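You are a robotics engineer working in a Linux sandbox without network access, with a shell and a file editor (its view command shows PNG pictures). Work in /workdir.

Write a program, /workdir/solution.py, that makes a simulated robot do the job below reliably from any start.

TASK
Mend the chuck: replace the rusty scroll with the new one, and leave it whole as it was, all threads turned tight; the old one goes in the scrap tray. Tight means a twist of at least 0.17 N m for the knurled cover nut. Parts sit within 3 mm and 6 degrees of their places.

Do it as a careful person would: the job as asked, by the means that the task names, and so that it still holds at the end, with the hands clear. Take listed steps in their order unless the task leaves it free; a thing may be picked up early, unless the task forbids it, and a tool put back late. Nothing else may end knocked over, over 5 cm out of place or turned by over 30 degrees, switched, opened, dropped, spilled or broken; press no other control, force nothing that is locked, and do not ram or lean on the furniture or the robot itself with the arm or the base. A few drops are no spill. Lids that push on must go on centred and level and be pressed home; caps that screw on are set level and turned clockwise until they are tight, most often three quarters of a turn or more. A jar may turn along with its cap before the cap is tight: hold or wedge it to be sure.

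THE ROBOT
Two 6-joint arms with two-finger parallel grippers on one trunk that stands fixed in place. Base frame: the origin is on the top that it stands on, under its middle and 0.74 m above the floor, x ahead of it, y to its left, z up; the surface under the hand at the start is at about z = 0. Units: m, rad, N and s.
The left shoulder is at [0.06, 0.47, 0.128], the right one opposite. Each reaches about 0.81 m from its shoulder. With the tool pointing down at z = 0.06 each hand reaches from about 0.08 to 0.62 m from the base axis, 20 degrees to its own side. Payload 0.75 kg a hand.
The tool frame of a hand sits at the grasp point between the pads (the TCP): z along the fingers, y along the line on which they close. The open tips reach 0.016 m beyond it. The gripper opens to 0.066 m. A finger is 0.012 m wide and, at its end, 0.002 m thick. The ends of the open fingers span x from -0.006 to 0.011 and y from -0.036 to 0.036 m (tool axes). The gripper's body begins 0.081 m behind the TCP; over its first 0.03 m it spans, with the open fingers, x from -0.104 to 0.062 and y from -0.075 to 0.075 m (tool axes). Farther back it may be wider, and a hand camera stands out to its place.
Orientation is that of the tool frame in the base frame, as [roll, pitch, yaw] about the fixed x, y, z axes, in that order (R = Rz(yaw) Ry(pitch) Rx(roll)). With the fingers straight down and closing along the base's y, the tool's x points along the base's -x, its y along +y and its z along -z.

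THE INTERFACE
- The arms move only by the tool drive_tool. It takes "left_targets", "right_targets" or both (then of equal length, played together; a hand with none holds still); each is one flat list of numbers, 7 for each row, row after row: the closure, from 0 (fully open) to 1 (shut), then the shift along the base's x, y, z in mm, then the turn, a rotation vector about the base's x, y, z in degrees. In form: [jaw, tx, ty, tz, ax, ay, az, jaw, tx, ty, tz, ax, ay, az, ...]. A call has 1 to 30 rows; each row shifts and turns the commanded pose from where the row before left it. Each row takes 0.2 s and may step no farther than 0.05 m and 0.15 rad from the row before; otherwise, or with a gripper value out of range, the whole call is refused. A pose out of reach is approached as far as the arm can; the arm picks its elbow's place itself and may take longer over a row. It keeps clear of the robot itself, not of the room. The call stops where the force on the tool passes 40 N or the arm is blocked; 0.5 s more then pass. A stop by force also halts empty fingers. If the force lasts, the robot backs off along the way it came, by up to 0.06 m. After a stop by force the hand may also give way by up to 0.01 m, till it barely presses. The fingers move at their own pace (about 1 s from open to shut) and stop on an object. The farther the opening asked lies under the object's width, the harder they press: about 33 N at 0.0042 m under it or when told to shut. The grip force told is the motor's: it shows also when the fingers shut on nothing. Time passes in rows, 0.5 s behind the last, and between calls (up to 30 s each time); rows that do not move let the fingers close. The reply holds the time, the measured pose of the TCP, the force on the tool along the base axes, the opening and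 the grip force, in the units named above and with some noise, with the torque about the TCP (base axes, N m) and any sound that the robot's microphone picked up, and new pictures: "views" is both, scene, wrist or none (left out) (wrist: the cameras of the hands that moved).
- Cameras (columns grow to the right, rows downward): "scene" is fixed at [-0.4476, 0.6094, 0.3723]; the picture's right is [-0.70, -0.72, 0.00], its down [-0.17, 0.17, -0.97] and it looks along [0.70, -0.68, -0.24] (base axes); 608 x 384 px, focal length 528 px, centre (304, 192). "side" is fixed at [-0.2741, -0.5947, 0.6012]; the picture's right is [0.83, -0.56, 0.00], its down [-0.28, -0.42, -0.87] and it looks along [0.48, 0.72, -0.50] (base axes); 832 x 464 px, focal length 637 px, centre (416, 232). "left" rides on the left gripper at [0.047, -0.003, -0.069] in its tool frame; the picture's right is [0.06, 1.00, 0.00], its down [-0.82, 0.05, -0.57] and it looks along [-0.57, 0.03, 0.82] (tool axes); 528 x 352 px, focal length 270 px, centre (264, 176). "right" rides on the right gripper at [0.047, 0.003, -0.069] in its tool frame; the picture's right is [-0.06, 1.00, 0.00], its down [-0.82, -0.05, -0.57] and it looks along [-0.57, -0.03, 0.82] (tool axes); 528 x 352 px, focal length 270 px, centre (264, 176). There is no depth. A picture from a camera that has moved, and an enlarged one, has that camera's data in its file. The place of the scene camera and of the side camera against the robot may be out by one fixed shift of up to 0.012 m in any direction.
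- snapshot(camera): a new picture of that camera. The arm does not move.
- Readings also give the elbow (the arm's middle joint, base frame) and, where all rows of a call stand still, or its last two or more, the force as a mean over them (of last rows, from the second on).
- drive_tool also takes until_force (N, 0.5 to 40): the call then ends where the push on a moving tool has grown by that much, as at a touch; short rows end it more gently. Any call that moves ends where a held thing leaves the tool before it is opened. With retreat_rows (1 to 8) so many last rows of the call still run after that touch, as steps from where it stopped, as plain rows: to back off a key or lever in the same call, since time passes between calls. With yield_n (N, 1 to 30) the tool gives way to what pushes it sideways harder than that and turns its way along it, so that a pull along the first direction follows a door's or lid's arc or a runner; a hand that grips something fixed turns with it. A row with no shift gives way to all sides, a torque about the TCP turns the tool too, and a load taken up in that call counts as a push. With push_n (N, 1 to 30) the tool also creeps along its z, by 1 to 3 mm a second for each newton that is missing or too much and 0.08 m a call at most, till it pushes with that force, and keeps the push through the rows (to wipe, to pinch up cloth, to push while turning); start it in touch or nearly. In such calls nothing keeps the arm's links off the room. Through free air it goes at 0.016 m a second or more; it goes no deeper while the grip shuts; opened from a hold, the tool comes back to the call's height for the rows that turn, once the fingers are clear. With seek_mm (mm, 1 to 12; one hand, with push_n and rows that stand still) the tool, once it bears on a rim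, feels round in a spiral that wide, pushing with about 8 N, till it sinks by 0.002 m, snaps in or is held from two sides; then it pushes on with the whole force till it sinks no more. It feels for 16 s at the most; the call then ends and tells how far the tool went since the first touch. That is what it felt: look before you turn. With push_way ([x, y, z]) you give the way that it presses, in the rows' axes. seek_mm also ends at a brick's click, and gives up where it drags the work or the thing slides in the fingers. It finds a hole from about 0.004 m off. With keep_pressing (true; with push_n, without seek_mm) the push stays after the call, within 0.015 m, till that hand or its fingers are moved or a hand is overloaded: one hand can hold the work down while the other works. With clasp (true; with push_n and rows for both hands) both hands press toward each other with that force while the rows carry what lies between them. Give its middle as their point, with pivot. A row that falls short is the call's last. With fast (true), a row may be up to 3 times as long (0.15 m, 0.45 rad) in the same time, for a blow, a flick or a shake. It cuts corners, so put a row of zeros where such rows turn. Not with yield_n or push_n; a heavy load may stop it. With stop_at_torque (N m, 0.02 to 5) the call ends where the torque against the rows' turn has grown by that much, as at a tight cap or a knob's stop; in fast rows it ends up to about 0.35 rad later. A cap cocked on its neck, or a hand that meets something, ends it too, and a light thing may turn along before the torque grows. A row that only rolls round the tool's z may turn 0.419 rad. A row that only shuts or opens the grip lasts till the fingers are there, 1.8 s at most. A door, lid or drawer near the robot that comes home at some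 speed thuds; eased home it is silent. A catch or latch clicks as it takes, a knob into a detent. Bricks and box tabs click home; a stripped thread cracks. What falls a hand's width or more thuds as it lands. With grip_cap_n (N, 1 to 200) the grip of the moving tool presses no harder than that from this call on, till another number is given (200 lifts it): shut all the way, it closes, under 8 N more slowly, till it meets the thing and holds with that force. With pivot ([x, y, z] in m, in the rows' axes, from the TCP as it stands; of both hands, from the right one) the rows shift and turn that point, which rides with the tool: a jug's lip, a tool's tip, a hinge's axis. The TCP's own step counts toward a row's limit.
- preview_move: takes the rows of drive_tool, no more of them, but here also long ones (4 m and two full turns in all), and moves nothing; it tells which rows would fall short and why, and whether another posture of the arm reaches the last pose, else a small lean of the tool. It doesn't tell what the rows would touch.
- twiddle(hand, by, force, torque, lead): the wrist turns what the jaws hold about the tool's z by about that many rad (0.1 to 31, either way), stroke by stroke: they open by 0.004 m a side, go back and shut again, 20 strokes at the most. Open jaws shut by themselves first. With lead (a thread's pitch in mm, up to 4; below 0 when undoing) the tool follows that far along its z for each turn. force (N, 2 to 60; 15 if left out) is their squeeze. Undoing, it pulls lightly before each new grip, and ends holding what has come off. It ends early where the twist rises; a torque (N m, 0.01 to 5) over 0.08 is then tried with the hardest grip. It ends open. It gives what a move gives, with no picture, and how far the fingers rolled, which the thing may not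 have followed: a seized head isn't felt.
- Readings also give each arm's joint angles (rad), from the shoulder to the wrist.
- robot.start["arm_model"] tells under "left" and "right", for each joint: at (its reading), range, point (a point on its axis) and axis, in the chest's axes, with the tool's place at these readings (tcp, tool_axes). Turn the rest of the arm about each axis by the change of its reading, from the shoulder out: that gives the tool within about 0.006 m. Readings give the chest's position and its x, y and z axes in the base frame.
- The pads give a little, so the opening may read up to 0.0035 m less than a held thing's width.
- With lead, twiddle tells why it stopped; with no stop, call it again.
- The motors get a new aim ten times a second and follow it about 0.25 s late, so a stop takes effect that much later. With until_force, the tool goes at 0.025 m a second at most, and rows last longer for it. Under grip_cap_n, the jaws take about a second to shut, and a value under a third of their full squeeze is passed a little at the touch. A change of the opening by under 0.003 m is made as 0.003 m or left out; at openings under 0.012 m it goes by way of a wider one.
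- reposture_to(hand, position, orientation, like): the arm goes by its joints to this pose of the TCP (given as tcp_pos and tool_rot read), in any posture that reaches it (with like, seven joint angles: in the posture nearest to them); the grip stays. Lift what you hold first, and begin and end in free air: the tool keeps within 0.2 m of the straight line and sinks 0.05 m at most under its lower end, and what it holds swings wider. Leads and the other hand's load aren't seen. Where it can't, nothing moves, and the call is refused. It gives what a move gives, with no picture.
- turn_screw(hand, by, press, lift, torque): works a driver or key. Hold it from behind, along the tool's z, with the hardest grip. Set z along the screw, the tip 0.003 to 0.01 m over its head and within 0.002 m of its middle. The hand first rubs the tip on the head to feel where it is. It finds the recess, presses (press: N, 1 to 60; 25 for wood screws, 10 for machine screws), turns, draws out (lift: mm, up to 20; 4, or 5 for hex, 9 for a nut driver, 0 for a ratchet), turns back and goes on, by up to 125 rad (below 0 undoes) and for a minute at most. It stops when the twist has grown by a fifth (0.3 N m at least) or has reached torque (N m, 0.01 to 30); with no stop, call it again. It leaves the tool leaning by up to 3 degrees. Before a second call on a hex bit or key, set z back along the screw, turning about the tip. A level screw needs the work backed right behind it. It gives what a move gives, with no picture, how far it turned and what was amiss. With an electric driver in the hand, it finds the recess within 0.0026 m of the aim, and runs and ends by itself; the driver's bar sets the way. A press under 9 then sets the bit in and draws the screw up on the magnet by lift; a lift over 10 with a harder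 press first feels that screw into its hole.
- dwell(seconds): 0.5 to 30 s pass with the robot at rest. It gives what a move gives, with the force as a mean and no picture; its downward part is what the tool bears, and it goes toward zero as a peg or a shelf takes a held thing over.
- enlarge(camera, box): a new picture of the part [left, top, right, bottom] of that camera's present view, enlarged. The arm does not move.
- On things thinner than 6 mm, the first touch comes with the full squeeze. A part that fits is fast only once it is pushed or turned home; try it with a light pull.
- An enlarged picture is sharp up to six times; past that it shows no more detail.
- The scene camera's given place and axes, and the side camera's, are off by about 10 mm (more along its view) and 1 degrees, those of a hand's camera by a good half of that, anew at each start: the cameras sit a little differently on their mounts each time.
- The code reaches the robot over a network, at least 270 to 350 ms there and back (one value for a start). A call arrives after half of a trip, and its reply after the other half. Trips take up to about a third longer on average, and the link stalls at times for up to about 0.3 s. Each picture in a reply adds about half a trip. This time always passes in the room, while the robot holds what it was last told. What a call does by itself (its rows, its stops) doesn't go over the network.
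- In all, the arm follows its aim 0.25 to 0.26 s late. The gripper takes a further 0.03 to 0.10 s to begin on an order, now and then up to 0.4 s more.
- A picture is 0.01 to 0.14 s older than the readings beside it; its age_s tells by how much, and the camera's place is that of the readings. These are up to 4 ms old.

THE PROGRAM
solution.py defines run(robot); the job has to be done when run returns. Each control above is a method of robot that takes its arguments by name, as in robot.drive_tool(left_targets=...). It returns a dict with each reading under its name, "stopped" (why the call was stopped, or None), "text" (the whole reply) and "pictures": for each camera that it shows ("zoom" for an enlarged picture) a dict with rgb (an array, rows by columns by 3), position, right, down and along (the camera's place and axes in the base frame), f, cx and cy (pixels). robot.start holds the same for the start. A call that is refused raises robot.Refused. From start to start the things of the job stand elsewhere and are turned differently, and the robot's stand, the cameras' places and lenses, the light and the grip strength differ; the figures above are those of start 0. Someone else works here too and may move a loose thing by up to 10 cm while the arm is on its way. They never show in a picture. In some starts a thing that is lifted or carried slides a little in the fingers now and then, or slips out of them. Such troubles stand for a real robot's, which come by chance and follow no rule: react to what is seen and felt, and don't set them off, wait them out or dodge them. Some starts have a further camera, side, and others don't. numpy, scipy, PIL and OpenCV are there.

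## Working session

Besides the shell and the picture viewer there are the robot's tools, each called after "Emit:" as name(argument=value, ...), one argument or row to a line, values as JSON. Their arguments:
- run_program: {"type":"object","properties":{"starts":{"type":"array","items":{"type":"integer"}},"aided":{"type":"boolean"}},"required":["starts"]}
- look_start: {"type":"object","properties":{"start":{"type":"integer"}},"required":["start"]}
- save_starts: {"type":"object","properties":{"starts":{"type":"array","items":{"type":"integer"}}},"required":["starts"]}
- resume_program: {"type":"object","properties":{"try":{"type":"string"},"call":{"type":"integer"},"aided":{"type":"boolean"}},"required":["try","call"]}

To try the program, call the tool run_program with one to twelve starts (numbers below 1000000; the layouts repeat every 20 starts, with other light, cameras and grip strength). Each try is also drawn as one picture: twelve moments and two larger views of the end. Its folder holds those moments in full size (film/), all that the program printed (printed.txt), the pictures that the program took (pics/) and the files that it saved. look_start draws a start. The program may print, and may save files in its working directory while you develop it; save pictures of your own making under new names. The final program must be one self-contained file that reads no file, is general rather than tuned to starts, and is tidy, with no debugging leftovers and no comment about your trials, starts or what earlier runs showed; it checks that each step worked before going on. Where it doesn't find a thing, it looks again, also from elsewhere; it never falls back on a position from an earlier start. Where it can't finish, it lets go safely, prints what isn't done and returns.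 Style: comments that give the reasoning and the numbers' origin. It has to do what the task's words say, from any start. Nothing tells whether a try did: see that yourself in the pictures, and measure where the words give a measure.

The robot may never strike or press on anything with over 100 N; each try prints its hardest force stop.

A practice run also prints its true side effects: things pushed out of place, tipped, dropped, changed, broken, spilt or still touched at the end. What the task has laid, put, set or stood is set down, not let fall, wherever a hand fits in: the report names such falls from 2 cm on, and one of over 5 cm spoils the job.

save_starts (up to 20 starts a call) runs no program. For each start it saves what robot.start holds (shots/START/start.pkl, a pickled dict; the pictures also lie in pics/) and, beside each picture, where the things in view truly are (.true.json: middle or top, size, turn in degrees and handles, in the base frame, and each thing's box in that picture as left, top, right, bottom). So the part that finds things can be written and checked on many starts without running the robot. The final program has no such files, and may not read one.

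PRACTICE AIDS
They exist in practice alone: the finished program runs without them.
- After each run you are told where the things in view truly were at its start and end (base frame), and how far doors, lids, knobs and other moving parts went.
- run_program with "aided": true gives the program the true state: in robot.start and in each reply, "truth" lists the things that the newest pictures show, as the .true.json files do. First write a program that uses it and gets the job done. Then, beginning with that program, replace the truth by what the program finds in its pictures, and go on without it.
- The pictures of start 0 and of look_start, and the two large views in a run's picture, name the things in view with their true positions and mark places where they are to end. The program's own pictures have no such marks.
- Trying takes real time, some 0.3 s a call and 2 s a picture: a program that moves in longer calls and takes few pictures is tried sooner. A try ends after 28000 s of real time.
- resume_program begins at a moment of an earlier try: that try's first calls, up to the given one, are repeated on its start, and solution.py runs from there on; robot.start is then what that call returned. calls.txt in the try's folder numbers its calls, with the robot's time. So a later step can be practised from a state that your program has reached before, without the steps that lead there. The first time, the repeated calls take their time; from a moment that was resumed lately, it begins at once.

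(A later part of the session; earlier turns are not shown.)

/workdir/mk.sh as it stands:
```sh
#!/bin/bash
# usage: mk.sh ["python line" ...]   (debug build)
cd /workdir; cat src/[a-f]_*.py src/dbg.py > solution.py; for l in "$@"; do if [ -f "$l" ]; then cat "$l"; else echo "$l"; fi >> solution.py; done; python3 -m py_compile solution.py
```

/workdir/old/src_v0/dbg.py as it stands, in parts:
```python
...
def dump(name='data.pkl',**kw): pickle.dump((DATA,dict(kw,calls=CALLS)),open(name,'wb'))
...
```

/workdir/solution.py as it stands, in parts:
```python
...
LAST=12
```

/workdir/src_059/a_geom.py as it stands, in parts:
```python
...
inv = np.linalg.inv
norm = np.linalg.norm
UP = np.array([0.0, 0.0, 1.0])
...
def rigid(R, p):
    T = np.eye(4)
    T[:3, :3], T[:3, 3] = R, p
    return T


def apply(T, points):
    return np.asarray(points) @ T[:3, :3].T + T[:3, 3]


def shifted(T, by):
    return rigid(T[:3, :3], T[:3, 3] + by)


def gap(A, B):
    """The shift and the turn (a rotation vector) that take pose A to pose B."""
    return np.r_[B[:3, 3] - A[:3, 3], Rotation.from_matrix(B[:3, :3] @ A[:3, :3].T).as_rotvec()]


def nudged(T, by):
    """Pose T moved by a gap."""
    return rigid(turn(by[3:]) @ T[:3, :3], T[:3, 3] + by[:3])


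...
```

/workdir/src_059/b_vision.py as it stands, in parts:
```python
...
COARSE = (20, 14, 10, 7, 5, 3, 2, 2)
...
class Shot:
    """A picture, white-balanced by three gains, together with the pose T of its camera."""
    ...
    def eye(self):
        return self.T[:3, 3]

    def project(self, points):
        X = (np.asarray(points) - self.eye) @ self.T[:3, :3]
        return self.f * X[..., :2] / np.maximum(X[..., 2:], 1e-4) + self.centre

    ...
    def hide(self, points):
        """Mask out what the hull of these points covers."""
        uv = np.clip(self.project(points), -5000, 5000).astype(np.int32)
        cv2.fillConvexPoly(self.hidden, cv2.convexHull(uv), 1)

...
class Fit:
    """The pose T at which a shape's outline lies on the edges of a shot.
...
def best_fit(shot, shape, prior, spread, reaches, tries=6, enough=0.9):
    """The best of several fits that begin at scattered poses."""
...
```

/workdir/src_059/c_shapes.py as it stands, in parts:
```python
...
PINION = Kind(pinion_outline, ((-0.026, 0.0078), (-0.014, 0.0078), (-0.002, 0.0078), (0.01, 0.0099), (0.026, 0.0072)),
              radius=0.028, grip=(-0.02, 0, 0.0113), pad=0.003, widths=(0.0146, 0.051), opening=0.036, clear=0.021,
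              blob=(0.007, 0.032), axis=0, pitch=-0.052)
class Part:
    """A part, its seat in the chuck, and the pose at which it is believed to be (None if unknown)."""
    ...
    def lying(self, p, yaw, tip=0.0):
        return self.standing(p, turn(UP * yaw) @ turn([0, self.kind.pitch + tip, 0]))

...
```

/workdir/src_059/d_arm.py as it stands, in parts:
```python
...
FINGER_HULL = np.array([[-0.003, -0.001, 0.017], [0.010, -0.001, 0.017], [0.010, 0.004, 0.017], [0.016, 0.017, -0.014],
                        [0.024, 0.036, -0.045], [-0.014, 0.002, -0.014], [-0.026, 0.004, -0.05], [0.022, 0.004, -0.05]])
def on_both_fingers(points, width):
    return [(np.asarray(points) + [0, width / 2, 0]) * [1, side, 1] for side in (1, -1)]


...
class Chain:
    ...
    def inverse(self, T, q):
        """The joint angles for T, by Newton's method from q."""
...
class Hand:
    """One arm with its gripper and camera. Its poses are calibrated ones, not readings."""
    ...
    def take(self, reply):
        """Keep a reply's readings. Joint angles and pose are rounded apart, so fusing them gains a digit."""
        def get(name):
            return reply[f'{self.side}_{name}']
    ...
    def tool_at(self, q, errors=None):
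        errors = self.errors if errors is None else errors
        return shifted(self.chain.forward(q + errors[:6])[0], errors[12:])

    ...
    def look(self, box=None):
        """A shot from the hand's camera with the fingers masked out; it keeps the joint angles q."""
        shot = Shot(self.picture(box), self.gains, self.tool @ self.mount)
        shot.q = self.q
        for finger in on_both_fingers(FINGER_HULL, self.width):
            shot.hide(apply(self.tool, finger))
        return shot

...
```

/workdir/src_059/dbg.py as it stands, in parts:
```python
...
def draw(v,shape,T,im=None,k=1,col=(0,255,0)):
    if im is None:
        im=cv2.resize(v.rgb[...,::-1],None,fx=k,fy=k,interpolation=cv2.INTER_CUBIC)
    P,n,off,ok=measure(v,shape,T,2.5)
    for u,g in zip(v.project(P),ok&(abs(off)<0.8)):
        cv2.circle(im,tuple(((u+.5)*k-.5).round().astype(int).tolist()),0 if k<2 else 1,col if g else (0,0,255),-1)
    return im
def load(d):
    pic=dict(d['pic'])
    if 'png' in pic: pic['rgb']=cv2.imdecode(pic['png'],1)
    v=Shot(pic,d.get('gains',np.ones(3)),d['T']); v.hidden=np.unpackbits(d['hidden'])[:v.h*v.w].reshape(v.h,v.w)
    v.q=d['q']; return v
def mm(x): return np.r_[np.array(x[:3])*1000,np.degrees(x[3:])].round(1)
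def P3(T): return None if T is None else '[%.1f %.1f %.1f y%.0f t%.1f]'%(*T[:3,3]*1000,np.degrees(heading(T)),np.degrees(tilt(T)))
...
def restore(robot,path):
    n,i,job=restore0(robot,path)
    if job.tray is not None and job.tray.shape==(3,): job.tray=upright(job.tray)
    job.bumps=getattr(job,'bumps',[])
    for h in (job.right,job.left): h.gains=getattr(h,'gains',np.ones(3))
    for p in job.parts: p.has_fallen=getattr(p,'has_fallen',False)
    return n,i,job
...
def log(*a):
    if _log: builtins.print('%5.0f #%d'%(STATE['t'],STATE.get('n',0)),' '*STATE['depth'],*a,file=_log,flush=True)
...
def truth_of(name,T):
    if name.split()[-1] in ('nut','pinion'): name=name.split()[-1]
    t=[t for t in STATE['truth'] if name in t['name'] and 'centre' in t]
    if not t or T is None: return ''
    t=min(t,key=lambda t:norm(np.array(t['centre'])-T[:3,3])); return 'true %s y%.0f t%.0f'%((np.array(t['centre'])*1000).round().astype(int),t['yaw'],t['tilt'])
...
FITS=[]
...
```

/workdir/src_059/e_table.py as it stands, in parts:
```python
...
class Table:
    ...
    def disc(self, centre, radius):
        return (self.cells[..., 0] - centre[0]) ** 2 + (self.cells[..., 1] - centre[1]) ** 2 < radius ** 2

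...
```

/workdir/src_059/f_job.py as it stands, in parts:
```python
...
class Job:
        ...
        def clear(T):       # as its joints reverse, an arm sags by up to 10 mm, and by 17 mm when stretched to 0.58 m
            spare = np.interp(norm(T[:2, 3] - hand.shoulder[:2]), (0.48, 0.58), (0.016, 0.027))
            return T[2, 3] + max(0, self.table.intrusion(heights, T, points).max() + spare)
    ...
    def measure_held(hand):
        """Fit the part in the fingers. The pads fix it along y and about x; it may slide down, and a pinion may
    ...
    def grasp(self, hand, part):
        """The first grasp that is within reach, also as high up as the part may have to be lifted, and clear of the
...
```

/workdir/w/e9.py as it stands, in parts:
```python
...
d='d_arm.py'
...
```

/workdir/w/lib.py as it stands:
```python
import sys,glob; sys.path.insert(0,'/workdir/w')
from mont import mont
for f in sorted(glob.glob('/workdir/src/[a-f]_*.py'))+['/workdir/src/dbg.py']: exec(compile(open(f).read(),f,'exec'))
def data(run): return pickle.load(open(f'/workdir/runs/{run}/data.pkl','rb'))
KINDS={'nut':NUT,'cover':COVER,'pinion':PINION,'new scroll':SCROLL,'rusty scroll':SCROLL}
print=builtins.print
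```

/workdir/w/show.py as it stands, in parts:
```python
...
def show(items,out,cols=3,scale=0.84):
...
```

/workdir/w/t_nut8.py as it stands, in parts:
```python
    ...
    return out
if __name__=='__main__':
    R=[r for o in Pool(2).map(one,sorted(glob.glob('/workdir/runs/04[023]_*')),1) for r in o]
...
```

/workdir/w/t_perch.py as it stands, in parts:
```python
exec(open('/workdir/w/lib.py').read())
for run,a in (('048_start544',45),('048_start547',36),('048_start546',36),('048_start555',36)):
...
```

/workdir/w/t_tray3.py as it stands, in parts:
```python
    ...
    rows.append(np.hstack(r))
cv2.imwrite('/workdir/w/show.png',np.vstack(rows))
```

```bash
cd /workdir && grep -E 'errors|sight_fingers' runs/060_start907/log.txt | cut -c1-170; awk '/== 6 /{f=1} f' runs/060_start907/log.txt | grep -vE 'release|free_spot' | cut -c1-170; cat runs/059_start907/pics/726_zoom.json | head -c 700
```

```text
   15 #7  sight_fingers right n1 pic0 s0.93/148
   26 #12  sight_fingers right n2 pic1 s1.00/126
   34 #17  sight_fingers right n3 pic2 s0.99/148
   84 #37  errors [ 2.3 -0.6  0.2  0.4  1.3  2.3] [-2.1 -0.3 12.6 -0.6 -0.   0.2] [12.4  2.3  0.2] [157.5 4.7 -0.0 y2 t0.0]
  101 #42  sight_fingers left n1 pic12 s1.00/148
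  105 #45  sight_fingers left n2 pic12 s1.00/148
  109 #48  sight_fingers left n3 pic12 s1.00/148
  145 #62  errors [-2.4  0.8 -1.4  0.1 -2.  -2.5] [ 3.3 -8.5 -3.2 -0.1  0.1 -0.5] [-42.3   0.7  -3.3] [157.5 4.7 -0.0 y2 t0.0]
  780 #440  == 6 take off the first pinion cp call 440
  806 #458    measure_held pic28 s0.90/42 rel [-16.4   0.3   8.6] 0.1 [213.4 8.0 123.6 y-178 t0.7] true [225   1 123] y92 t90
  813 #460   measure_held pic29 s0.98/42 rel [-16.5   0.1   8.7] 0.0 [32.9 -219.9 45.7 y-149 t2.7] true [  35 -219   46] y152 t93
  824 #469   touch e[-0.5  0.2 -0.6] F[ 0.3 -4.3 16.7]
  832 #474  == 7 take off the second pinion cp call 474
  864 #497    measure_held pic30 s0.96/46 rel [-17.4   0.2  11.4] -0.3 [129.0 50.9 121.8 y-58 t0.1] true [143  47 122] y152 t90
  876 #500   measure_held pic31 s0.98/46 rel [-17.4   0.1  11.4] -0.4 [354.8 -346.7 47.9 y-6 t2.5] true [ 352 -360   46] y11 t92
  886 #509   touch e[1.7 0.4 1.7] F[-1.4 -2.4 12.9]
  893 #514  == 8 take off the third pinion cp call 514
  919 #532    measure_held pic32 s0.80/40 rel [-17.   -0.2   7.5] 0.1 [133.0 -44.3 120.4 y62 t0.2] true [143 -48 120] y147 t90
  928 #535   measure_held pic33 s0.70/44 rel [-17.6  -0.4   9.1] 0.0 [282.8 -404.6 41.2 y-13 t4.4] true [ 277 -416   41] y44 t94
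  938 #544   touch e[0.7 0.8 0.5] F[-2.6 -1.6 19.2]
  946 #549  == 9 put the rusty scroll in the scrap tray cp call 549
  954 #552  find_tray [176.0 288.0 0.0 y2 t0.0] true [200 280  16] y-90 t0
  966 #556    add_sighting left pic35 s0.77/189 was [-0.1 -0.8 -0.3 -0.   0.1  0. ]
  985 #573    measure_held pic36 s0.64/137 rel [ 1.   0.  31.5] -0.3 [157.6 4.0 109.4 y2 t0.6] true [170  -1 125] y-90 t0
  992 #575    measure_held pic37 s0.73/135 rel [ 1.1  0.  31.5] -0.4 [176.9 284.1 62.4 y22 t1.3] true [199 281  77] y-70 t2
 1004 #585    touch e[1.2 0.2 0.2] F[ 0.9  4.3 15.2]
 1017 #592  == 10 fit the new scroll cp call 592
 1028 #596   inspect new scroll ok pic39 s0.79/167 [139.8 -198.3 -0.5 y-0 t0.2] true [ 143 -202   16] y15 t0 d[0.3 0.2 0. ]
 1042 #609    measure_held pic40 s0.70/111 rel [ 2.  -0.1 28.5] 0.1 [140.0 -198.8 22.3 y0 t0.3] true [ 142 -202   38] y15 t0
 1048 #611   measure_held pic41 s0.78/112 rel [ 2.  -0.1 28.8] -0.0 [160.9 3.5 114.3 y65 t0.9] true [173  -2 130] y80 t1
 1068 #629   touch e[ 1.   0.4 -0.9] F[3.8 3.7 9.9]
 1068 #629  enter ok
 1076 #635  seated new scroll ok pic42 s0.75/162 d[ 0.7  0.4 -1.5] true [170   0  71] y80 t0
 1076 #635  == 11 fit the first pinion cp call 635
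 1084 #638   inspect first pinion ok pic43 s0.92/90 [31.7 -224.9 7.2 y-148 t3.0] true [  33 -223    9] y131 t93 d[ 0.3 -1.7 -2. ]
 1097 #650    measure_held pic44 s0.98/42 rel [-16.2  -0.1   9.3] -0.3 [31.9 -223.7 30.8 y-148 t2.9] true [  33 -222   32] y130 t93
 1106 #653   measure_held pic45 s0.51/45 rel [-16.4  -0.3  10.4] -0.2 [215.4 5.9 119.8 y-178 t1.3] true [228  -2 119] y80 t88
 1126 #670   touch e[-0.3  0.  -3.2] F[ 0.4 -0.3  0.1]
 1131 #675   touch e F[-0.2  5.5 12.4]
 1131 #676   measure_held pic46 s0.57/30 rel [-18.6  -0.6  11.2] -0.3 [213.1 7.2 75.4 y-178 t0.2] true [227   0  77] y93 t91
 1131 #676  enter ok
 1139 #682  seated first pinion ok pic47 s0.66/90 d[-1.  -0.1 -0. ] true [227  -1  77] y90 t90
 1139 #682  == 12 fit the second pinion cp call 682
 1150 #686   inspect second pinion ok pic48 s0.98/90 [354.4 -348.9 9.6 y-4 t3.1] true [ 351 -363    9] y-85 t93 d[0.4 2.4 0.4]
 1166 #700    measure_held pic49 s0.74/42 rel [-16.8   0.2   9.3] -0.0 [355.5 -347.3 34.1 y-4 t3.1] true [ 353 -361   33] y-84 t93
 1177 #703   measure_held pic50 s0.73/41 rel [-17.    0.2   9.4] -0.0 [127.6 53.8 122.8 y-57 t1.1] true [141  50 123] y-146 t91
 1196 #720   touch e[0.5 0.2 0.2] F[1.1 2.2 2.9]
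 1201 #724   touch e F[ 2.1  3.7 12. ]
 1201 #725   measure_held pic51 s0.78/40 rel [-16.7   0.1   8.9] -0.1 [128.8 53.5 76.9 y-58 t0.5] true [142  50  77] y-148 t91
 1201 #725  enter ok
 1208 #731  seated second pinion ok pic52 s0.74/90 d[-0.4  0.8 -1. ] true [142  49  77] y-150 t90
 1217 #733  DONE 1063s real, 28 cpu
{"position": [0.0922, -0.1852, 0.1037], "right": [0.5098, -0.8603, -0.0107], "down": [-0.6774, -0.409, 0.6115], "along": [-0.5304, -0.3044, -0.7913], "f": 539.9, "cx": 264.0, "cy": 176.0, "age_s": 0.052}
```

```bash
cd /workdir && cat > w/t_907.py <<'EOF'
exec(open('/workdir/w/lib.py').read())
import json,types
D,x=data('060_start907')
ref=[d for d in D if d['tag']=='measure_held' and d['load']=='first pinion'][-1]
mount=ref['mount']; gains=ref['gains']
def shot_of(n,run='059_start907',width=0.0146):
    j=json.load(open(f'/workdir/runs/{run}/pics/{n}.json')); rgb=cv2.imread(f'/workdir/runs/{run}/pics/{n}.png')[...,::-1]
    s=Shot(dict(rgb=rgb,f=j['f'],cx=j['cx'],cy=j['cy']),gains,mount)
    for f in on_both_fingers(FINGER_HULL,width): s.hide(f)
    return s
if __name__=='__main__':
    part=Part('p',PINION,'black',np.eye(4)); P=part.lying(np.zeros(3),0)
    held=inv(P@part.grasp(0))@P
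    ims=[]
    for n in '726 729 753 756 782 785 808 811 819 822 844 847'.split():
        s=shot_of(n+'_zoom'); FITS.clear()
        h=types.SimpleNamespace(load=part,tool=np.eye(4),held=held,skew=0,mount=mount,look=lambda b:s)
        fs=[]; f0=Fit.__init__
        def fi(self,*a,**k): f0(self,*a,**k); fs.append(self)
        Fit.__init__=fi; Job.measure_held(h); Fit.__init__=f0
        held=h.held
        print(n,(held[:3,3]*1000).round(1),round(np.degrees(math.asin(held[0,2])),1),['%.2f/%d %.1f %.1f'%(f.score,f.points,f.T[0,3]*1000,f.T[2,3]*1000) for f in fs[:4]],len(fs))
        im=draw(s,pinion_outline,held); cv2.putText(im,n,(5,18),0,0.55,(0,255,255),2); ims.append(im[40:,130:400])
    cv2.imwrite('/workdir/w/show.png',np.vstack([np.hstack(ims[i:i+6]) for i in (0,6)]))
EOF
python3 w/t_907.py
```

```text
726 [-16.4  -0.    9.4] -0.0 ['0.79/43 -16.4 9.4', '0.79/43 -16.5 9.5', '0.37/62 -17.5 18.6', '0.33/63 -17.7 19.0'] 4
729 [-14.9   0.    7.8] -6.3 ['0.47/43 -16.0 8.7', '0.49/45 -16.8 10.6', '0.25/57 -17.1 16.4', '0.22/58 -18.1 17.0'] 13
753 [-14.6   0.    6.5] -6.3 ['0.70/43 -14.6 6.5', '0.71/42 -14.6 6.6', '0.23/57 -12.5 12.1', '0.22/59 -13.6 15.0'] 4
756 [-14.8  -0.    7.1] -6.2 ['0.81/43 -14.8 7.1', '0.79/43 -14.9 7.2', '0.40/53 -15.1 12.7', '0.43/53 -15.0 12.6'] 4
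782 [-14.4   0.    5.6] -6.2 ['0.64/39 -14.4 5.6', '0.67/39 -14.4 5.6', '0.33/58 -12.2 11.5', '0.22/59 -12.7 12.9'] 4
785 [-14.5  -0.1   5.7] -6.1 ['0.77/39 -14.5 5.7', '0.80/40 -14.5 5.8', '0.43/46 -14.7 10.5', '0.32/53 -14.7 12.4'] 4
808 [-14.2   0.    4.8] -6.1 ['0.69/36 -14.2 4.8', '0.70/37 -14.3 4.8', '0.31/54 -12.3 10.2', '0.25/57 -13.5 12.7'] 4
811 [-14.2   0.    4.7] -6.1 ['0.71/35 -14.2 4.7', '0.73/37 -14.4 5.0', '0.48/44 -14.7 9.1', '0.28/50 -15.2 11.7'] 4
819 [-14.1   0.    4.6] -6.1 ['0.74/35 -14.1 4.6', '0.71/38 -14.3 5.0', '0.43/44 -13.6 7.7', '0.33/48 -14.2 10.8'] 4
822 [-14.5   0.1   5.2] -6.1 ['0.72/39 -14.5 5.2', '0.72/39 -14.5 5.3', '0.72/39 -14.6 5.4', '0.19/48 -13.8 10.3'] 4
844 [-13.8   0.1   2.9] -6.0 ['0.66/32 -13.8 2.9', '0.64/33 -13.9 3.1', '0.12/48 -12.6 9.4', '0.15/52 -13.5 11.4'] 4
847 [-13.7   0.    2.7] -6.0 ['0.66/32 -13.7 2.7', '0.66/32 -13.7 2.8', '0.71/38 -14.7 4.7', '0.35/48 -17.2 10.7'] 4
```

View /workdir/w/show.png

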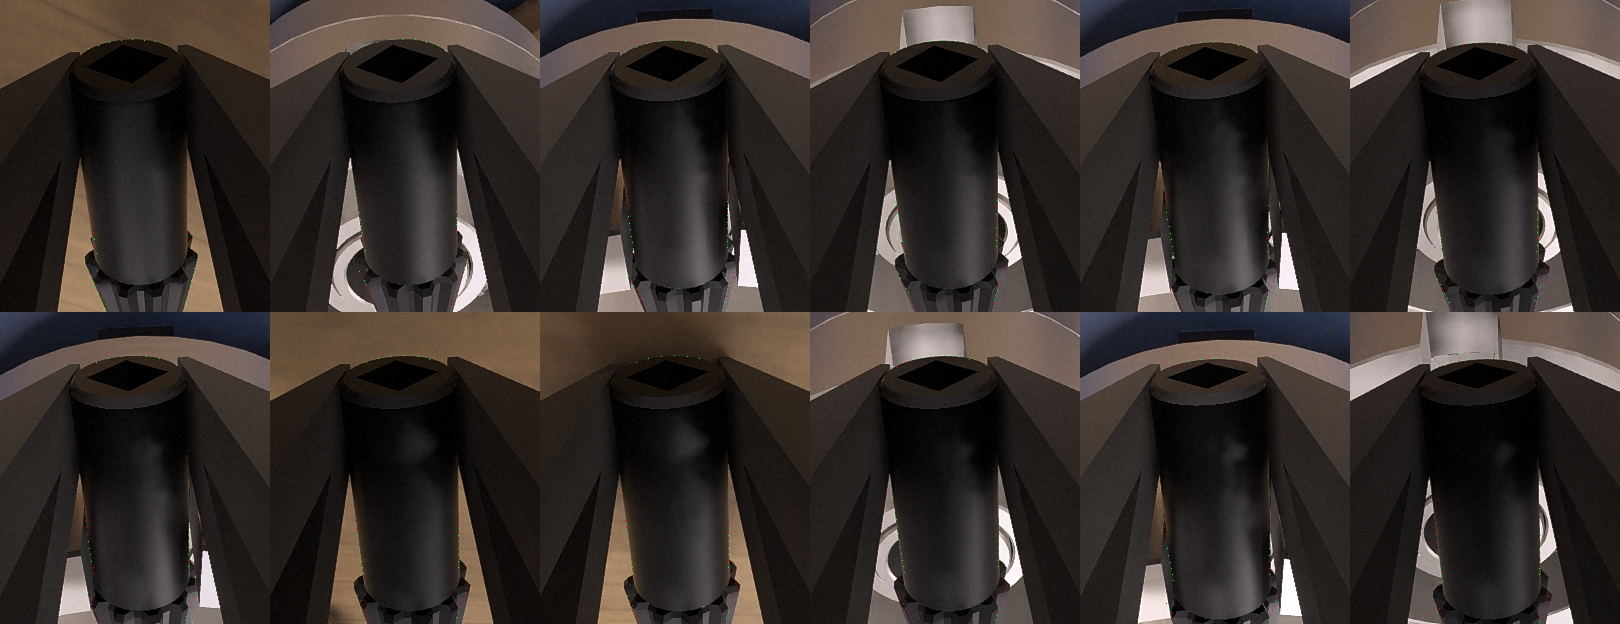

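```bash
cd /workdir && cat > w/t_907b.py <<'EOF'
exec(open('/workdir/w/t_907.py').read().split("if __name__")[0])
part=Part('p',PINION,'black',np.eye(4)); P=part.lying(np.zeros(3),0)
held=inv(P@part.grasp(0))@P
def pose(n):
    j=json.load(open(f'/workdir/runs/059_start907/pics/{n}.json')); return np.array(j['position'])*1000, np.degrees(math.asin(-j['along'][2]))
for n in '726 729 753 756 782 785 808 811 819 822 844 847 891 898'.split():
    s=shot_of(n+'_zoom'); out=[]
    for a in np.arange(-0.3,0.31,0.075):
        T=nudged(held,np.array([0,0,0.017,0,1,0])*a+[0,0,-0.002,0,0,0])
        f=best_fit(s,pinion_outline,T,np.array([0.002,0.0004,0.003,0.01,0.008,0.005]),COARSE,tries=4,enough=1)
        out.append('%3.0f:%.2f z%.0f'%(np.degrees(math.asin(f.T[0,2])),f.score,f.T[2,3]*1000))
    p,a=pose(n); print(n,p.round(),a.round(1),' '.join(out))
s=shot_of('726_zoom'); print((s.project(apply(held,[[-0.026,0,-0.008],[-0.026,0,0.008],[0.01,0,0.01],[0.026,0,0.007],[0.026,0,-0.007]]))/2+[132,88]).round())
print(mount[:3,3])
EOF
python3 w/t_907b.py
```

```text
Traceback (most recent call last):
  File "/workdir/w/t_907b.py", line 12, in <module>
    p,a=pose(n); print(n,p.round(),a.round(1),' '.join(out))
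        ~~~~^^^
  File "/workdir/w/t_907b.py", line 5, in pose
    j=json.load(open(f'/workdir/runs/059_start907/pics/{n}.json')); return np.array(j['position'])*1000, np.degrees(math.asin(-j['along'][2]))
                ~~~~^^^^^^^^^^^^^^^^^^^^^^^^^^^^^^^^^^^^^^^^^^^^^
FileNotFoundError: [Errno 2] No such file or directory: '/workdir/runs/059_start907/pics/726.json'
```

```bash
cd /workdir && sed -i 's/p,a=pose(n)/p,a=pose(n+"_zoom")/' w/t_907b.py && python3 w/t_907b.py
```

```text
726 [  92. -185.  104.] 52.3  17:0.52 z7  13:0.54 z7   9:0.49 z8   4:0.64 z11  -0:0.79 z9  -4:0.91 z8  -8:0.62 z7 -13:0.63 z11 -17:0.57 z8
729 [290.  -1. 196.] 55.0  17:0.48 z6  13:0.51 z7   9:0.51 z7   4:0.47 z7  -0:0.44 z9  -4:0.76 z8  -9:0.60 z8 -13:0.54 z11 -17:0.66 z7
753 [294.   2. 145.] 49.5  17:0.52 z7  13:0.50 z7   9:0.50 z8   4:0.49 z8   0:0.65 z8  -4:0.71 z7  -9:0.64 z7 -13:0.55 z9 -17:0.63 z6
756 [296.   1. 195.] 49.6  17:0.44 z7  13:0.49 z7   9:0.58 z8   4:0.52 z10  -0:0.70 z9  -4:0.74 z8  -9:0.66 z7 -13:0.57 z8 -17:0.52 z8
782 [294.   2. 144.] 49.4  17:0.59 z7  13:0.54 z7   9:0.57 z6   4:0.70 z7  -0:0.74 z6  -4:0.69 z6  -9:0.60 z8 -13:0.46 z9 -17:0.50 z6
785 [294.   1. 196.] 49.8  17:0.62 z5  13:0.53 z7   9:0.64 z7   4:0.65 z7   0:0.78 z7  -4:0.85 z6  -9:0.48 z9 -13:0.42 z8 -17:0.49 z9
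808 [294.   2. 144.] 49.7  17:0.58 z6  13:0.61 z6   9:0.70 z5   4:0.68 z6  -0:0.75 z5  -4:0.59 z5  -9:0.59 z7 -13:0.57 z7 -17:0.52 z5
811 [ 215. -153.   99.] 47.1  17:0.53 z5  13:0.61 z7   9:0.66 z6   4:0.94 z6   0:1.00 z5  -4:0.71 z5  -9:0.48 z7 -13:0.56 z6 -17:0.47 z7
819 [ 211. -151.   76.] 46.8  17:0.55 z5  13:0.58 z5   9:0.64 z5   4:0.86 z6   0:0.89 z5  -4:0.62 z6  -9:0.60 z9 -13:0.58 z7 -17:0.40 z7
822 [294.   1. 187.] 49.5  17:0.47 z7  13:0.59 z7   9:0.71 z7   4:0.89 z6   0:0.84 z6  -4:0.72 z6  -9:0.55 z7 -13:0.70 z6 -17:0.49 z7
844 [294.   2. 143.] 49.7  17:0.72 z4  13:0.74 z4   9:0.71 z3   4:0.79 z4   0:0.76 z3  -4:0.62 z3  -8:0.60 z6 -13:0.50 z6 -17:0.40 z6
847 [292.   1. 194.] 49.1  17:0.65 z6  13:0.85 z5   9:0.85 z5   4:0.82 z4   0:0.76 z3  -4:0.61 z6  -9:0.68 z5 -13:0.49 z5 -17:0.58 z6
891 [ 139. -191.   95.] 46.6  17:0.65 z4  13:0.68 z5   9:0.85 z4   4:1.00 z4   0:0.97 z3  -4:0.49 z6  -8:0.58 z7 -13:0.43 z6 -17:0.53 z6
898 [ 139. -192.   77.] 47.0  17:0.68 z4  13:0.68 z5   9:0.88 z4   4:1.00 z4   0:0.94 z3  -4:0.53 z5  -9:0.55 z5 -13:0.42 z6 -17:0.47 z6
[[260. 126.]
 [260. 153.]
 [268. 252.]
 [270. 274.]
 [269. 244.]]
[ 0.0437  0.0023 -0.0562]
```

```bash
cd /workdir && cat > w/t_907c.py <<'EOF'
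exec(open('/workdir/w/t_907.py').read().split("if __name__")[0])
class R: start={}; Refused=Exception
n,i,job=restore(R,'060_start907/cp_11.pkl'); h=job.right; seat=job.pinions[0].seat
def tool(n):
    j=json.load(open(f'/workdir/runs/059_start907/pics/{n}.json'))
    C=rigid(Rotation.from_matrix(np.array([j['right'],j['down'],j['along']]).T).as_matrix(),j['position'])
    q=h.chain.inverse(C@inv(h.nominal_mount),ref['q']); return h.tool_at(q)
part=job.pinions[0]; P=part.lying(np.zeros(3),0); held=inv(P@part.grasp(0))@P
def rel(T): 
    M=inv(seat)@T; return (M[:3,3]*1000).round(1),round(np.degrees(math.asin(M[2,0])),1)
for n in '726 729 753 756 782 785 808 811 819 822 844 847 868'.split():
    s=shot_of(n+'_zoom'); T=tool(n+'_zoom')
    hh=types.SimpleNamespace(load=part,tool=np.eye(4),held=held,skew=0,mount=mount,look=lambda b:s)
    Job.measure_held(hh); held=hh.held
    print(n,'tool',rel(T),'z %.1f'%(T[2,3]*1000),'est',rel(T@held),'miss',mm(gap(seat@inv(held),T)))
for d in D:
    if d['tag']=='measure_held' and d['load']=='first pinion': print('debug run tool',rel(d['tool']))
EOF
python3 w/t_907c.py
```

```text
726 tool (array([170.8, 213. , -37.7]), np.float64(-3.4)) z 39.3 est (array([185.3, 221.8, -46.1]), np.float64(3.4)) miss [-179.2 -219.8  -47.1   -0.9    3.3   31.5]
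729 tool (array([-20.9,   3.1,  54.1]), np.float64(-0.6)) z 131.1 est (array([-5.9,  3.2, 46.5]), np.float64(-5.7)) miss [ 5.3 -3.  48.  -0.9 -5.8 -0.2]
753 tool (array([-18.8,  -1.3,   8.5]), np.float64(-6.1)) z 85.5 est (array([-3.7, -1.2,  3.5]), np.float64(-0.2)) miss [ 3.6  1.3  3.6  0.5 -0.1  0.2]
756 tool (array([-21. ,  -0.3,  58.3]), np.float64(-6.1)) z 135.3 est (array([-5.4, -0.4, 52.8]), np.float64(-0.2)) miss [ 5.4  0.4 52.8 -0.  -0.2 -0.6]
782 tool (array([-18.8,  -1.5,   7.9]), np.float64(-6.2)) z 84.9 est (array([-3.9, -1.3,  3.9]), np.float64(0.0)) miss [3.8 1.5 3.9 0.4 0.1 0.3]
785 tool (array([-19.4,   0.1,  59.8]), np.float64(-5.9)) z 136.8 est (array([-4.4,  0. , 55.5]), np.float64(-0.3)) miss [ 4.4 -0.  55.6  0.2 -0.3 -0.7]
808 tool (array([-19.4,  -1.5,   7.1]), np.float64(-5.9)) z 84.1 est (array([-4.8, -1.3,  3.8]), np.float64(-0.2)) miss [ 4.7  1.5  3.9  0.6 -0.2  0. ]
811 tool (array([ 62.3, 161.1, -36.4]), np.float64(-8.7)) z 40.6 est (array([ 76.9, 163.2, -38.9]), np.float64(2.6)) miss [ -70.9 -164.1  -39.6    0.2    2.6    7.5]
819 tool (array([ 66. , 160.3, -59.1]), np.float64(-8.9)) z 17.9 est (array([ 80.5, 162.7, -61.5]), np.float64(2.9)) miss [ -74.5 -163.4  -62.2    0.     2.9    8.3]
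822 tool (array([-18.4,   1.3,  50.9]), np.float64(-6.2)) z 127.9 est (array([-3.4,  1.6, 47.3]), np.float64(0.1)) miss [ 3.5 -1.5 47.3 -0.9  0.1 -0.1]
844 tool (array([-19.7,  -1.5,   6.3]), np.float64(-5.9)) z 83.3 est (array([-5.7, -1.3,  4.9]), np.float64(-0.1)) miss [ 5.6  1.5  4.9  0.6 -0.1  0.2]
847 tool (array([-16.,   2.,  58.]), np.float64(-6.5)) z 135.0 est (array([-2.1,  2.2, 56.9]), np.float64(0.5)) miss [ 2.2 -2.1 56.7 -1.   0.5  0.1]
868 tool (array([-14.5,  -0.8,  17.8]), np.float64(-5.8)) z 94.8 est (array([-0.5, -0.5, 16.4]), np.float64(-0.2)) miss [ 0.5  0.5 16.4  0.5 -0.2  0. ]
debug run tool (array([-16.3,  -1.4,  55.3]), np.float64(0.1))
debug run tool (array([174.1, 211.7, -23.3]), np.float64(-2.4))
debug run tool (array([175.6, 215.3, -37.7]), np.float64(-3.2))
debug run tool (array([-18.4,   1. ,  53.1]), np.float64(-0.6))
debug run tool (array([-18.2,   0.1,   9.5]), np.float64(-0.1))
```

```bash
cd /workdir && cat > w/x_907.py <<'EOF'
RESUME='060_start907/cp_11.pkl'; LAST=11
_restore=restore
def restore(robot,path):
    n,i,job=_restore(robot,path)
    for h in (job.right,job.left): h.take(robot.start)
    h=job.right; h.closure=1.0; p=job.pinions[0]
    P=p.lying(np.zeros(3),0); h.load=p; h.held=inv(P@p.grasp(0))@P
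    job.table.bare |= job.table.disc(p.pose[:3,3],0.036)
    Job.measure_held(h)
    return 669,i,job
_touch=Hand.touch
def touch(self,*a,**k):
    r=_touch(self,*a,**k)
    if self.load and self.load.kind is PINION:
        self.look(); log('  after touch tool',P3(self.tool),'est',P3(self.tool@self.held),truth_of('pinion',self.tool@self.held))
    return r
Hand.touch=touch
EOF
./mk.sh w/x_907.py
```

```text
(no output)
```

Emit:
resume_program(
  try="059_start907",
  call=669,
  aided=true,
)

```text
start 907: the program ran to its end; ended at 1168 s after 42 calls; force stops 0; side effects: none; picture: runs/061_start907/film.png
truly, at the start (base frame, m): new scroll middle [0.143, -0.202, 0.016], turned 15.0 degrees; green back cover middle [0.17, 0.0, 0.1], turned -90.0 degrees; bevel pinion middle [0.226, 0.0, 0.077], turned 89.0 degrees; bevel pinion middle [0.142, 0.049, 0.077], turned -150.0 degrees; bevel pinion middle [0.142, -0.049, 0.077], turned 151.0 degrees; knurled cover nut middle [0.198, -0.048, 0.1], turned -90.0 degrees; knurled cover nut middle [0.198, 0.048, 0.1], turned -90.0 degrees; knurled cover nut middle [0.114, 0.0, 0.1], turned -90.0 degrees; scrap top [0.2, 0.28, 0.004], turned -90.0 degrees; leaflet middle [0.42, -0.051, 0.133], turned -93.0 degrees; scrap tray middle [0.2, 0.28, 0.016], turned -90.0 degrees
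truly, at the end (base frame, m): new scroll middle [0.17, 0.0, 0.071], turned 80.0 degrees; green back cover middle [0.239, -0.303, 0.012], turned -136.0 degrees; bevel pinion middle [0.225, 0.001, 0.077], turned 90.0 degrees; bevel pinion middle [0.343, -0.364, 0.009], turned -112.0 degrees; bevel pinion middle [0.277, -0.42, 0.009], turned 64.0 degrees; knurled cover nut middle [0.222, -0.15, 0.008], turned -6.0 degrees; knurled cover nut middle [0.27, -0.128, 0.008], turned 61.0 degrees; knurled cover nut middle [0.044, -0.141, 0.008], turned -51.0 degrees; rusty scroll middle [0.2, 0.283, 0.02], turned -69.0 degrees; scrap top [0.2, 0.28, 0.004], turned -90.0 degrees; scrap tray middle [0.2, 0.28, 0.016], turned -90.0 degrees; lid middle [0.55, -0.56, 0.153], turned -90.0 degrees; box of nitrile gloves middle [0.53, 0.48, 0.033], turned -85.0 degrees; penetrating oil can middle [0.55, -0.56, 0.081], turned -90.0 degrees; leaflet middle [0.42, -0.051, 0.133], turned -93.0 degrees
DONE 60s real, 3 cpu
```

```bash
cd /workdir && cut -c1-190 runs/061_start907/log.txt; cat > w/t_held.py <<'EOF'
exec(open('/workdir/w/lib.py').read())
import os
rows=[]
for r in sorted(os.listdir('/workdir/runs')):
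    if int(r[:3])<29 or not os.path.exists(f'/workdir/runs/{r}/data.pkl'): continue
    try: D,x=data(r)
    except Exception as e: continue
    for i,d in enumerate(D):
        if d.get('tag')=='measure_held' and 'pinion' in (d.get('load') or '') and d.get('truth') and d['pic']['f']>400 and d.get('held') is not None:
            d=dict(d); d['run']=r; d['i']=i; d['truth']=[t for t in d['truth'] if 'pinion' in t['name']]; rows.append(d)
print(len(rows), len({d['run'] for d in rows})); pickle.dump(rows,open('/workdir/w/held.pkl','wb')); print(rows[0]['truth'][0])
EOF
python3 w/t_held.py; nproc
```

```text
    0 #1  measure_held pic0 s0.56/43 rel [-16.4  -0.    9.4] -0.0 [34.4 -222.4 30.8 y-146 t3.4] true [  36 -221   32] y124 t93
    0 #1  == 11 fit the first pinion cp call 669
 1117 #672   measure_held pic1 s0.62/40 rel [-15.6  -0.    7.6] -0.0 [217.5 6.1 122.9 y-178 t1.4] true [229  -2 120] y89 t90
 1143 #696      after touch tool [227.7 8.1 88.7 y2 t179.8] est [212.1 7.6 81.1 y-178 t0.2] true [223   0  79] y89 t89
 1143 #696   touch e[0.6 0.9 0.1] F[0.5 1.4 2.7]
 1146 #700      after touch tool [229.6 8.7 85.9 y2 t179.6] est [214.0 8.1 78.3 y-178 t0.4] true [225   1  77] y93 t93
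 1146 #700   touch e F[-0.4  3.7 10.7]
 1146 #701   measure_held pic4 s0.50/36 rel [-17.    0.1   6. ] -0.0 [212.6 7.9 79.9 y-178 t0.4] true [225   1  77] y93 t93
 1146 #701  enter ok
 1155 #706  release strain [-5. 13.  1. -1.  4. -1.] relax [ 0.3  0.  -0.1] open [0.9 0.6 0.7]
 1155 #707  seated first pinion ok pic5 s0.60/90 d[ 0.4 -1.5 -0.2] true [225   1  77] y90 t90
 1168 #710  DONE 60s real, 3 cpu
1874 160
{'name': 'bevel pinion', 'centre': [0.225, 0.0, 0.121], 'size': [0.02, 0.02, 0.052], 'yaw': 89.0, 'tilt': 90, 'foot_top_z': [0.111, 0.131]}
2
```

```bash
cd /workdir && cat > w/t_held2.py <<'EOF'
exec(open('/workdir/w/lib.py').read())
rows=pickle.load(open('/workdir/w/held.pkl','rb'))
out=[]
for d in rows:
    if int(d['run'][:3])<37 or 'fit' not in d or not d['truth']: continue
    T=d['fit']; t=min(d['truth'],key=lambda t:norm(np.array(t['centre'])-T[:3,3]))
    if norm(np.array(t['centre'])-T[:3,3])>0.05: continue
    out.append((d['run'],d['i'],T[2,3]*1000,T[2,3]*1000-t['centre'][2]*1000,np.degrees(math.asin(T[2,0])),t['tilt']-90,t['centre'][2]*1000,(inv(d['tool'])@T)[2,3]*1000,(inv(d['tool'])@T)[0,3]*1000))
A=np.array([o[2:] for o in out]); print(len(A))
for name,m in (('table',A[:,0]<60),('slot',(A[:,4]>70)&(A[:,4]<95)),('over',A[:,4]>100)):
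    print(name,m.sum(),'dz',np.percentile(A[m,1],[0,1,5,50,95,99,100]).round(1),'true pitch',np.percentile(A[m,3],[0,1,5,50,95,99,100]),'dpitch',np.percentile(A[m,2]-A[m,3],[0,1,5,50,95,99,100]).round(1),'\n   held z',np.percentile(A[m,5],[0,1,5,50,95,99,100]).round(1),'x',np.percentile(A[m,6],[0,1,5,50,95,99,100]).round(1))
m=(A[:,4]>70)&(A[:,4]<95)
for o in out:
    if 70<o[6]<95 and (o[2]>79 or o[6]>78 or abs(o[5])>4): print(o[:2],np.round(o[2:],1))
EOF
python3 w/t_held2.py
```

```text
1417
table 661 dz [-3.6 -3.  -2.2  0.   2.   3.1  4.3] true pitch [-3.  1.  2.  3.  4.  4. 30.] dpitch [-19.3  -1.   -0.6  -0.1   0.7   1.1   5.6] 
   held z [ 4.   7.1  8.7 10.  12.7 14.8 21. ] x [-21.4 -20.  -19.  -17.2 -15.4 -13.9 -11.6]
slot 64 dz [-3.1 -3.  -2.6 -0.4  1.1  1.9  2.9] true pitch [0. 0. 0. 1. 3. 5. 5.] dpitch [-4.4 -4.  -2.8 -0.3  0.5  0.7  0.7] 
   held z [ 6.   6.7  7.9  9.2 12.  12.7 13. ] x [-20.5 -20.3 -19.6 -17.1 -15.3 -13.4 -13.1]
over 692 dz [-6.5 -3.  -2.3 -0.5  0.9  2.4  5.2] true pitch [-7. -3. -1.  0.  1.  1. 17.] dpitch [-18.7  -1.6  -0.5  -0.    0.7   3.    6.3] 
   held z [ 5.5  7.1  8.3 10.3 13.3 14.8 18.7] x [-21.6 -20.5 -19.6 -17.4 -15.7 -14.4 -11.8]
('046_start505', 54) [ 87.3   1.3  -0.    1.   86.    7.1 -13.1]
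('055_start825', 62) [ 78.2   1.2   0.6   5.   77.    8.6 -19.2]
('055_start836', 64) [ 77.6   0.6   1.3   5.   77.    8.2 -16.2]
('061_start907', 4) [ 79.9   2.9   0.2   3.   77.    6.  -17. ]
```

```bash
cd /workdir && cat > w/t_held3.py <<'EOF'
exec(open('/workdir/w/lib.py').read())
from multiprocessing import Pool
cv2.setNumThreads(1)
rows=[d for d in pickle.load(open('/workdir/w/held.pkl','rb')) if int(d['run'][:3])>=37 and 'fit' in d and d['truth']]
TIP=np.array([0,0,0.017,0,1,0])
def v1(s,held):
    spread=np.array([0.002,0.0004,0.003,0.01,0.008,0.005]); o=pinion_outline
    fits=[Fit(s,o,shifted(held,UP*sl),spread,COARSE) for sl in np.arange(4)*0.004]
    fit=max(fits,key=lambda f:f.score+0.1*(f is fits[0]))
    if fit.score<0.5:
        spread[4]=0.08
        fits=[fit]+[Fit(s,o,nudged(held,TIP*a),spread,COARSE) for a in np.arange(-0.6,0.7,0.15)]
        fit=max(fits,key=lambda f:f.score+0.2*(f is fits[0]))
    return (fit.T if fit.score>0.45 else held),fit.score
def make(th,bonus,sx,sz,far):
    def v(s,held):
        spread=np.array([sx,0.0004,sz,0.01,0.008,0.005]); o=pinion_outline
        fits=[Fit(s,o,shifted(held,UP*sl),spread,COARSE) for sl in np.arange(4)*0.004]
        fit=max(fits,key=lambda f:f.score+0.1*(f is fits[0]))
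        if fit.score<th:
            tips=np.r_[-0.06,0.06,-0.12,0.12]
            fits=[fit]+[Fit(s,o,nudged(held,TIP*a),spread,COARSE) for a in tips]
            fit=max(fits,key=lambda f:f.score+bonus*(f is fits[0]))
        if fit.score<0.5:
            spread[4]=0.08
            fits=[fit]+[Fit(s,o,nudged(held,TIP*a),spread,COARSE) for a in np.arange(-0.6,0.7,0.15)]
            fit=max(fits,key=lambda f:f.score+far*(f is fits[0]))
        return (fit.T if fit.score>0.45 else held),fit.score
    return v
V={'now':v1,'near.15':make(0.85,0.15,0.002,0.003,0.2),'near.25':make(0.75,0.25,0.002,0.003,0.2),'tight':make(0,0.15,0.0005,0.0007,0.2),'none':lambda s,h:(h,0)}
def one(d):
    s=load(d); s.T=d['mount']; T=d['fit']; t=min(d['truth'],key=lambda t:norm(np.array(t['centre'])-T[:3,3]))
    if norm(np.array(t['centre'])-T[:3,3])>0.05: return None
    r=[t['centre'][2]*1000]
    for k,v in V.items():
        H,sc=v(s,d['held']); T=d['tool']@H; r+=[T[2,3]*1000-t['centre'][2]*1000,np.degrees(math.asin(T[2,0]))-(t['tilt']-90),sc]
    return r
if __name__=='__main__':
    sel=[d for i,d in enumerate(rows) if i%3==0 or 0.07<d['fit'][2,3]<0.095]
    A=np.array([r for r in Pool(2).map(one,sel) if r])
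    for name,m in (('table',A[:,0]<60),('slot',(A[:,0]>70)&(A[:,0]<95)),('over',A[:,0]>100)):
        print(name,m.sum())
        for j,k in enumerate(V):
            a=A[m,1+3*j:4+3*j]; print('  %-8s dz sd %.2f'%(k,a[:,0].std()),np.percentile(a[:,0],[0,2,50,98,100]).round(1),'dp sd %.2f'%a[:,1].std(),np.percentile(a[:,1],[0,2,50,98,100]).round(1),'score %.2f'%np.median(a[:,2]))
EOF
time OMP_NUM_THREADS=1 python3 w/t_held3.py
```

```text
table 227
  now      dz sd 1.19 [-3.  -2.4  0.   2.2  2.8] dp sd 0.37 [-1.3 -0.7 -0.1  0.8  1.3] score 0.85
  near.15  dz sd 1.26 [-3.  -2.4  0.1  2.4  3.1] dp sd 1.13 [-6.9 -3.7 -0.1  0.7  0.9] score 0.87
  near.25  dz sd 1.21 [-3.  -2.4  0.   2.3  2.8] dp sd 0.49 [-3.7 -0.9 -0.1  0.8  1.3] score 0.85
  tight    dz sd 1.29 [-4.4 -2.8 -0.3  2.1  2.8] dp sd 0.60 [-1.1 -0.7  0.   1.   6.9] score 0.82
  none     dz sd 1.51 [-4.8 -3.5 -0.9  2.4  2.9] dp sd 0.37 [-1.4 -0.7 -0.   0.9  1.3] score 0.00
slot 64
  now      dz sd 1.04 [-3.1 -3.  -0.4  1.3  2.9] dp sd 1.00 [-4.4 -3.6 -0.3  0.6  0.7] score 0.68
  near.15  dz sd 1.03 [-3.1 -3.  -0.4  1.3  2.9] dp sd 1.37 [-4.4 -3.6 -0.3  2.9  5.8] score 0.68
  near.25  dz sd 1.04 [-3.1 -3.  -0.4  1.3  2.9] dp sd 1.00 [-4.4 -3.6 -0.3  0.6  0.7] score 0.68
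  tight    dz sd 0.76 [-2.7 -1.9 -0.5  1.3  1.4] dp sd 0.89 [-3.8 -3.  -0.3  0.6  0.7] score 0.66
  none     dz sd 0.82 [-3.6 -2.5 -0.8  1.2  1.4] dp sd 1.00 [-4.4 -3.6 -0.4  0.6  0.7] score 0.00
over 231
  now      dz sd 1.07 [-6.5 -2.4 -0.5  1.9  5.2] dp sd 1.79 [-18.7  -0.8  -0.    1.8   6.3] score 0.70
  near.15  dz sd 1.15 [-6.5 -2.3 -0.4  2.2  5.2] dp sd 1.33 [-9.8 -3.8 -0.   1.1  6.3] score 0.72
  near.25  dz sd 1.08 [-6.5 -2.4 -0.5  1.9  5.2] dp sd 1.78 [-18.7  -0.8  -0.    1.1   6.3] score 0.70
  tight    dz sd 0.89 [-5.2 -2.5 -0.2  1.3  2.5] dp sd 1.98 [-20.5  -3.3  -0.1   1.    6.4] score 0.69
  none     dz sd 0.81 [-2.1 -1.7 -0.2  1.5  7.2] dp sd 1.35 [-16.6  -0.7  -0.    3.    6.4] score 0.00
real	2m49.229s
user	5m18.686s
sys	0m1.294s
```

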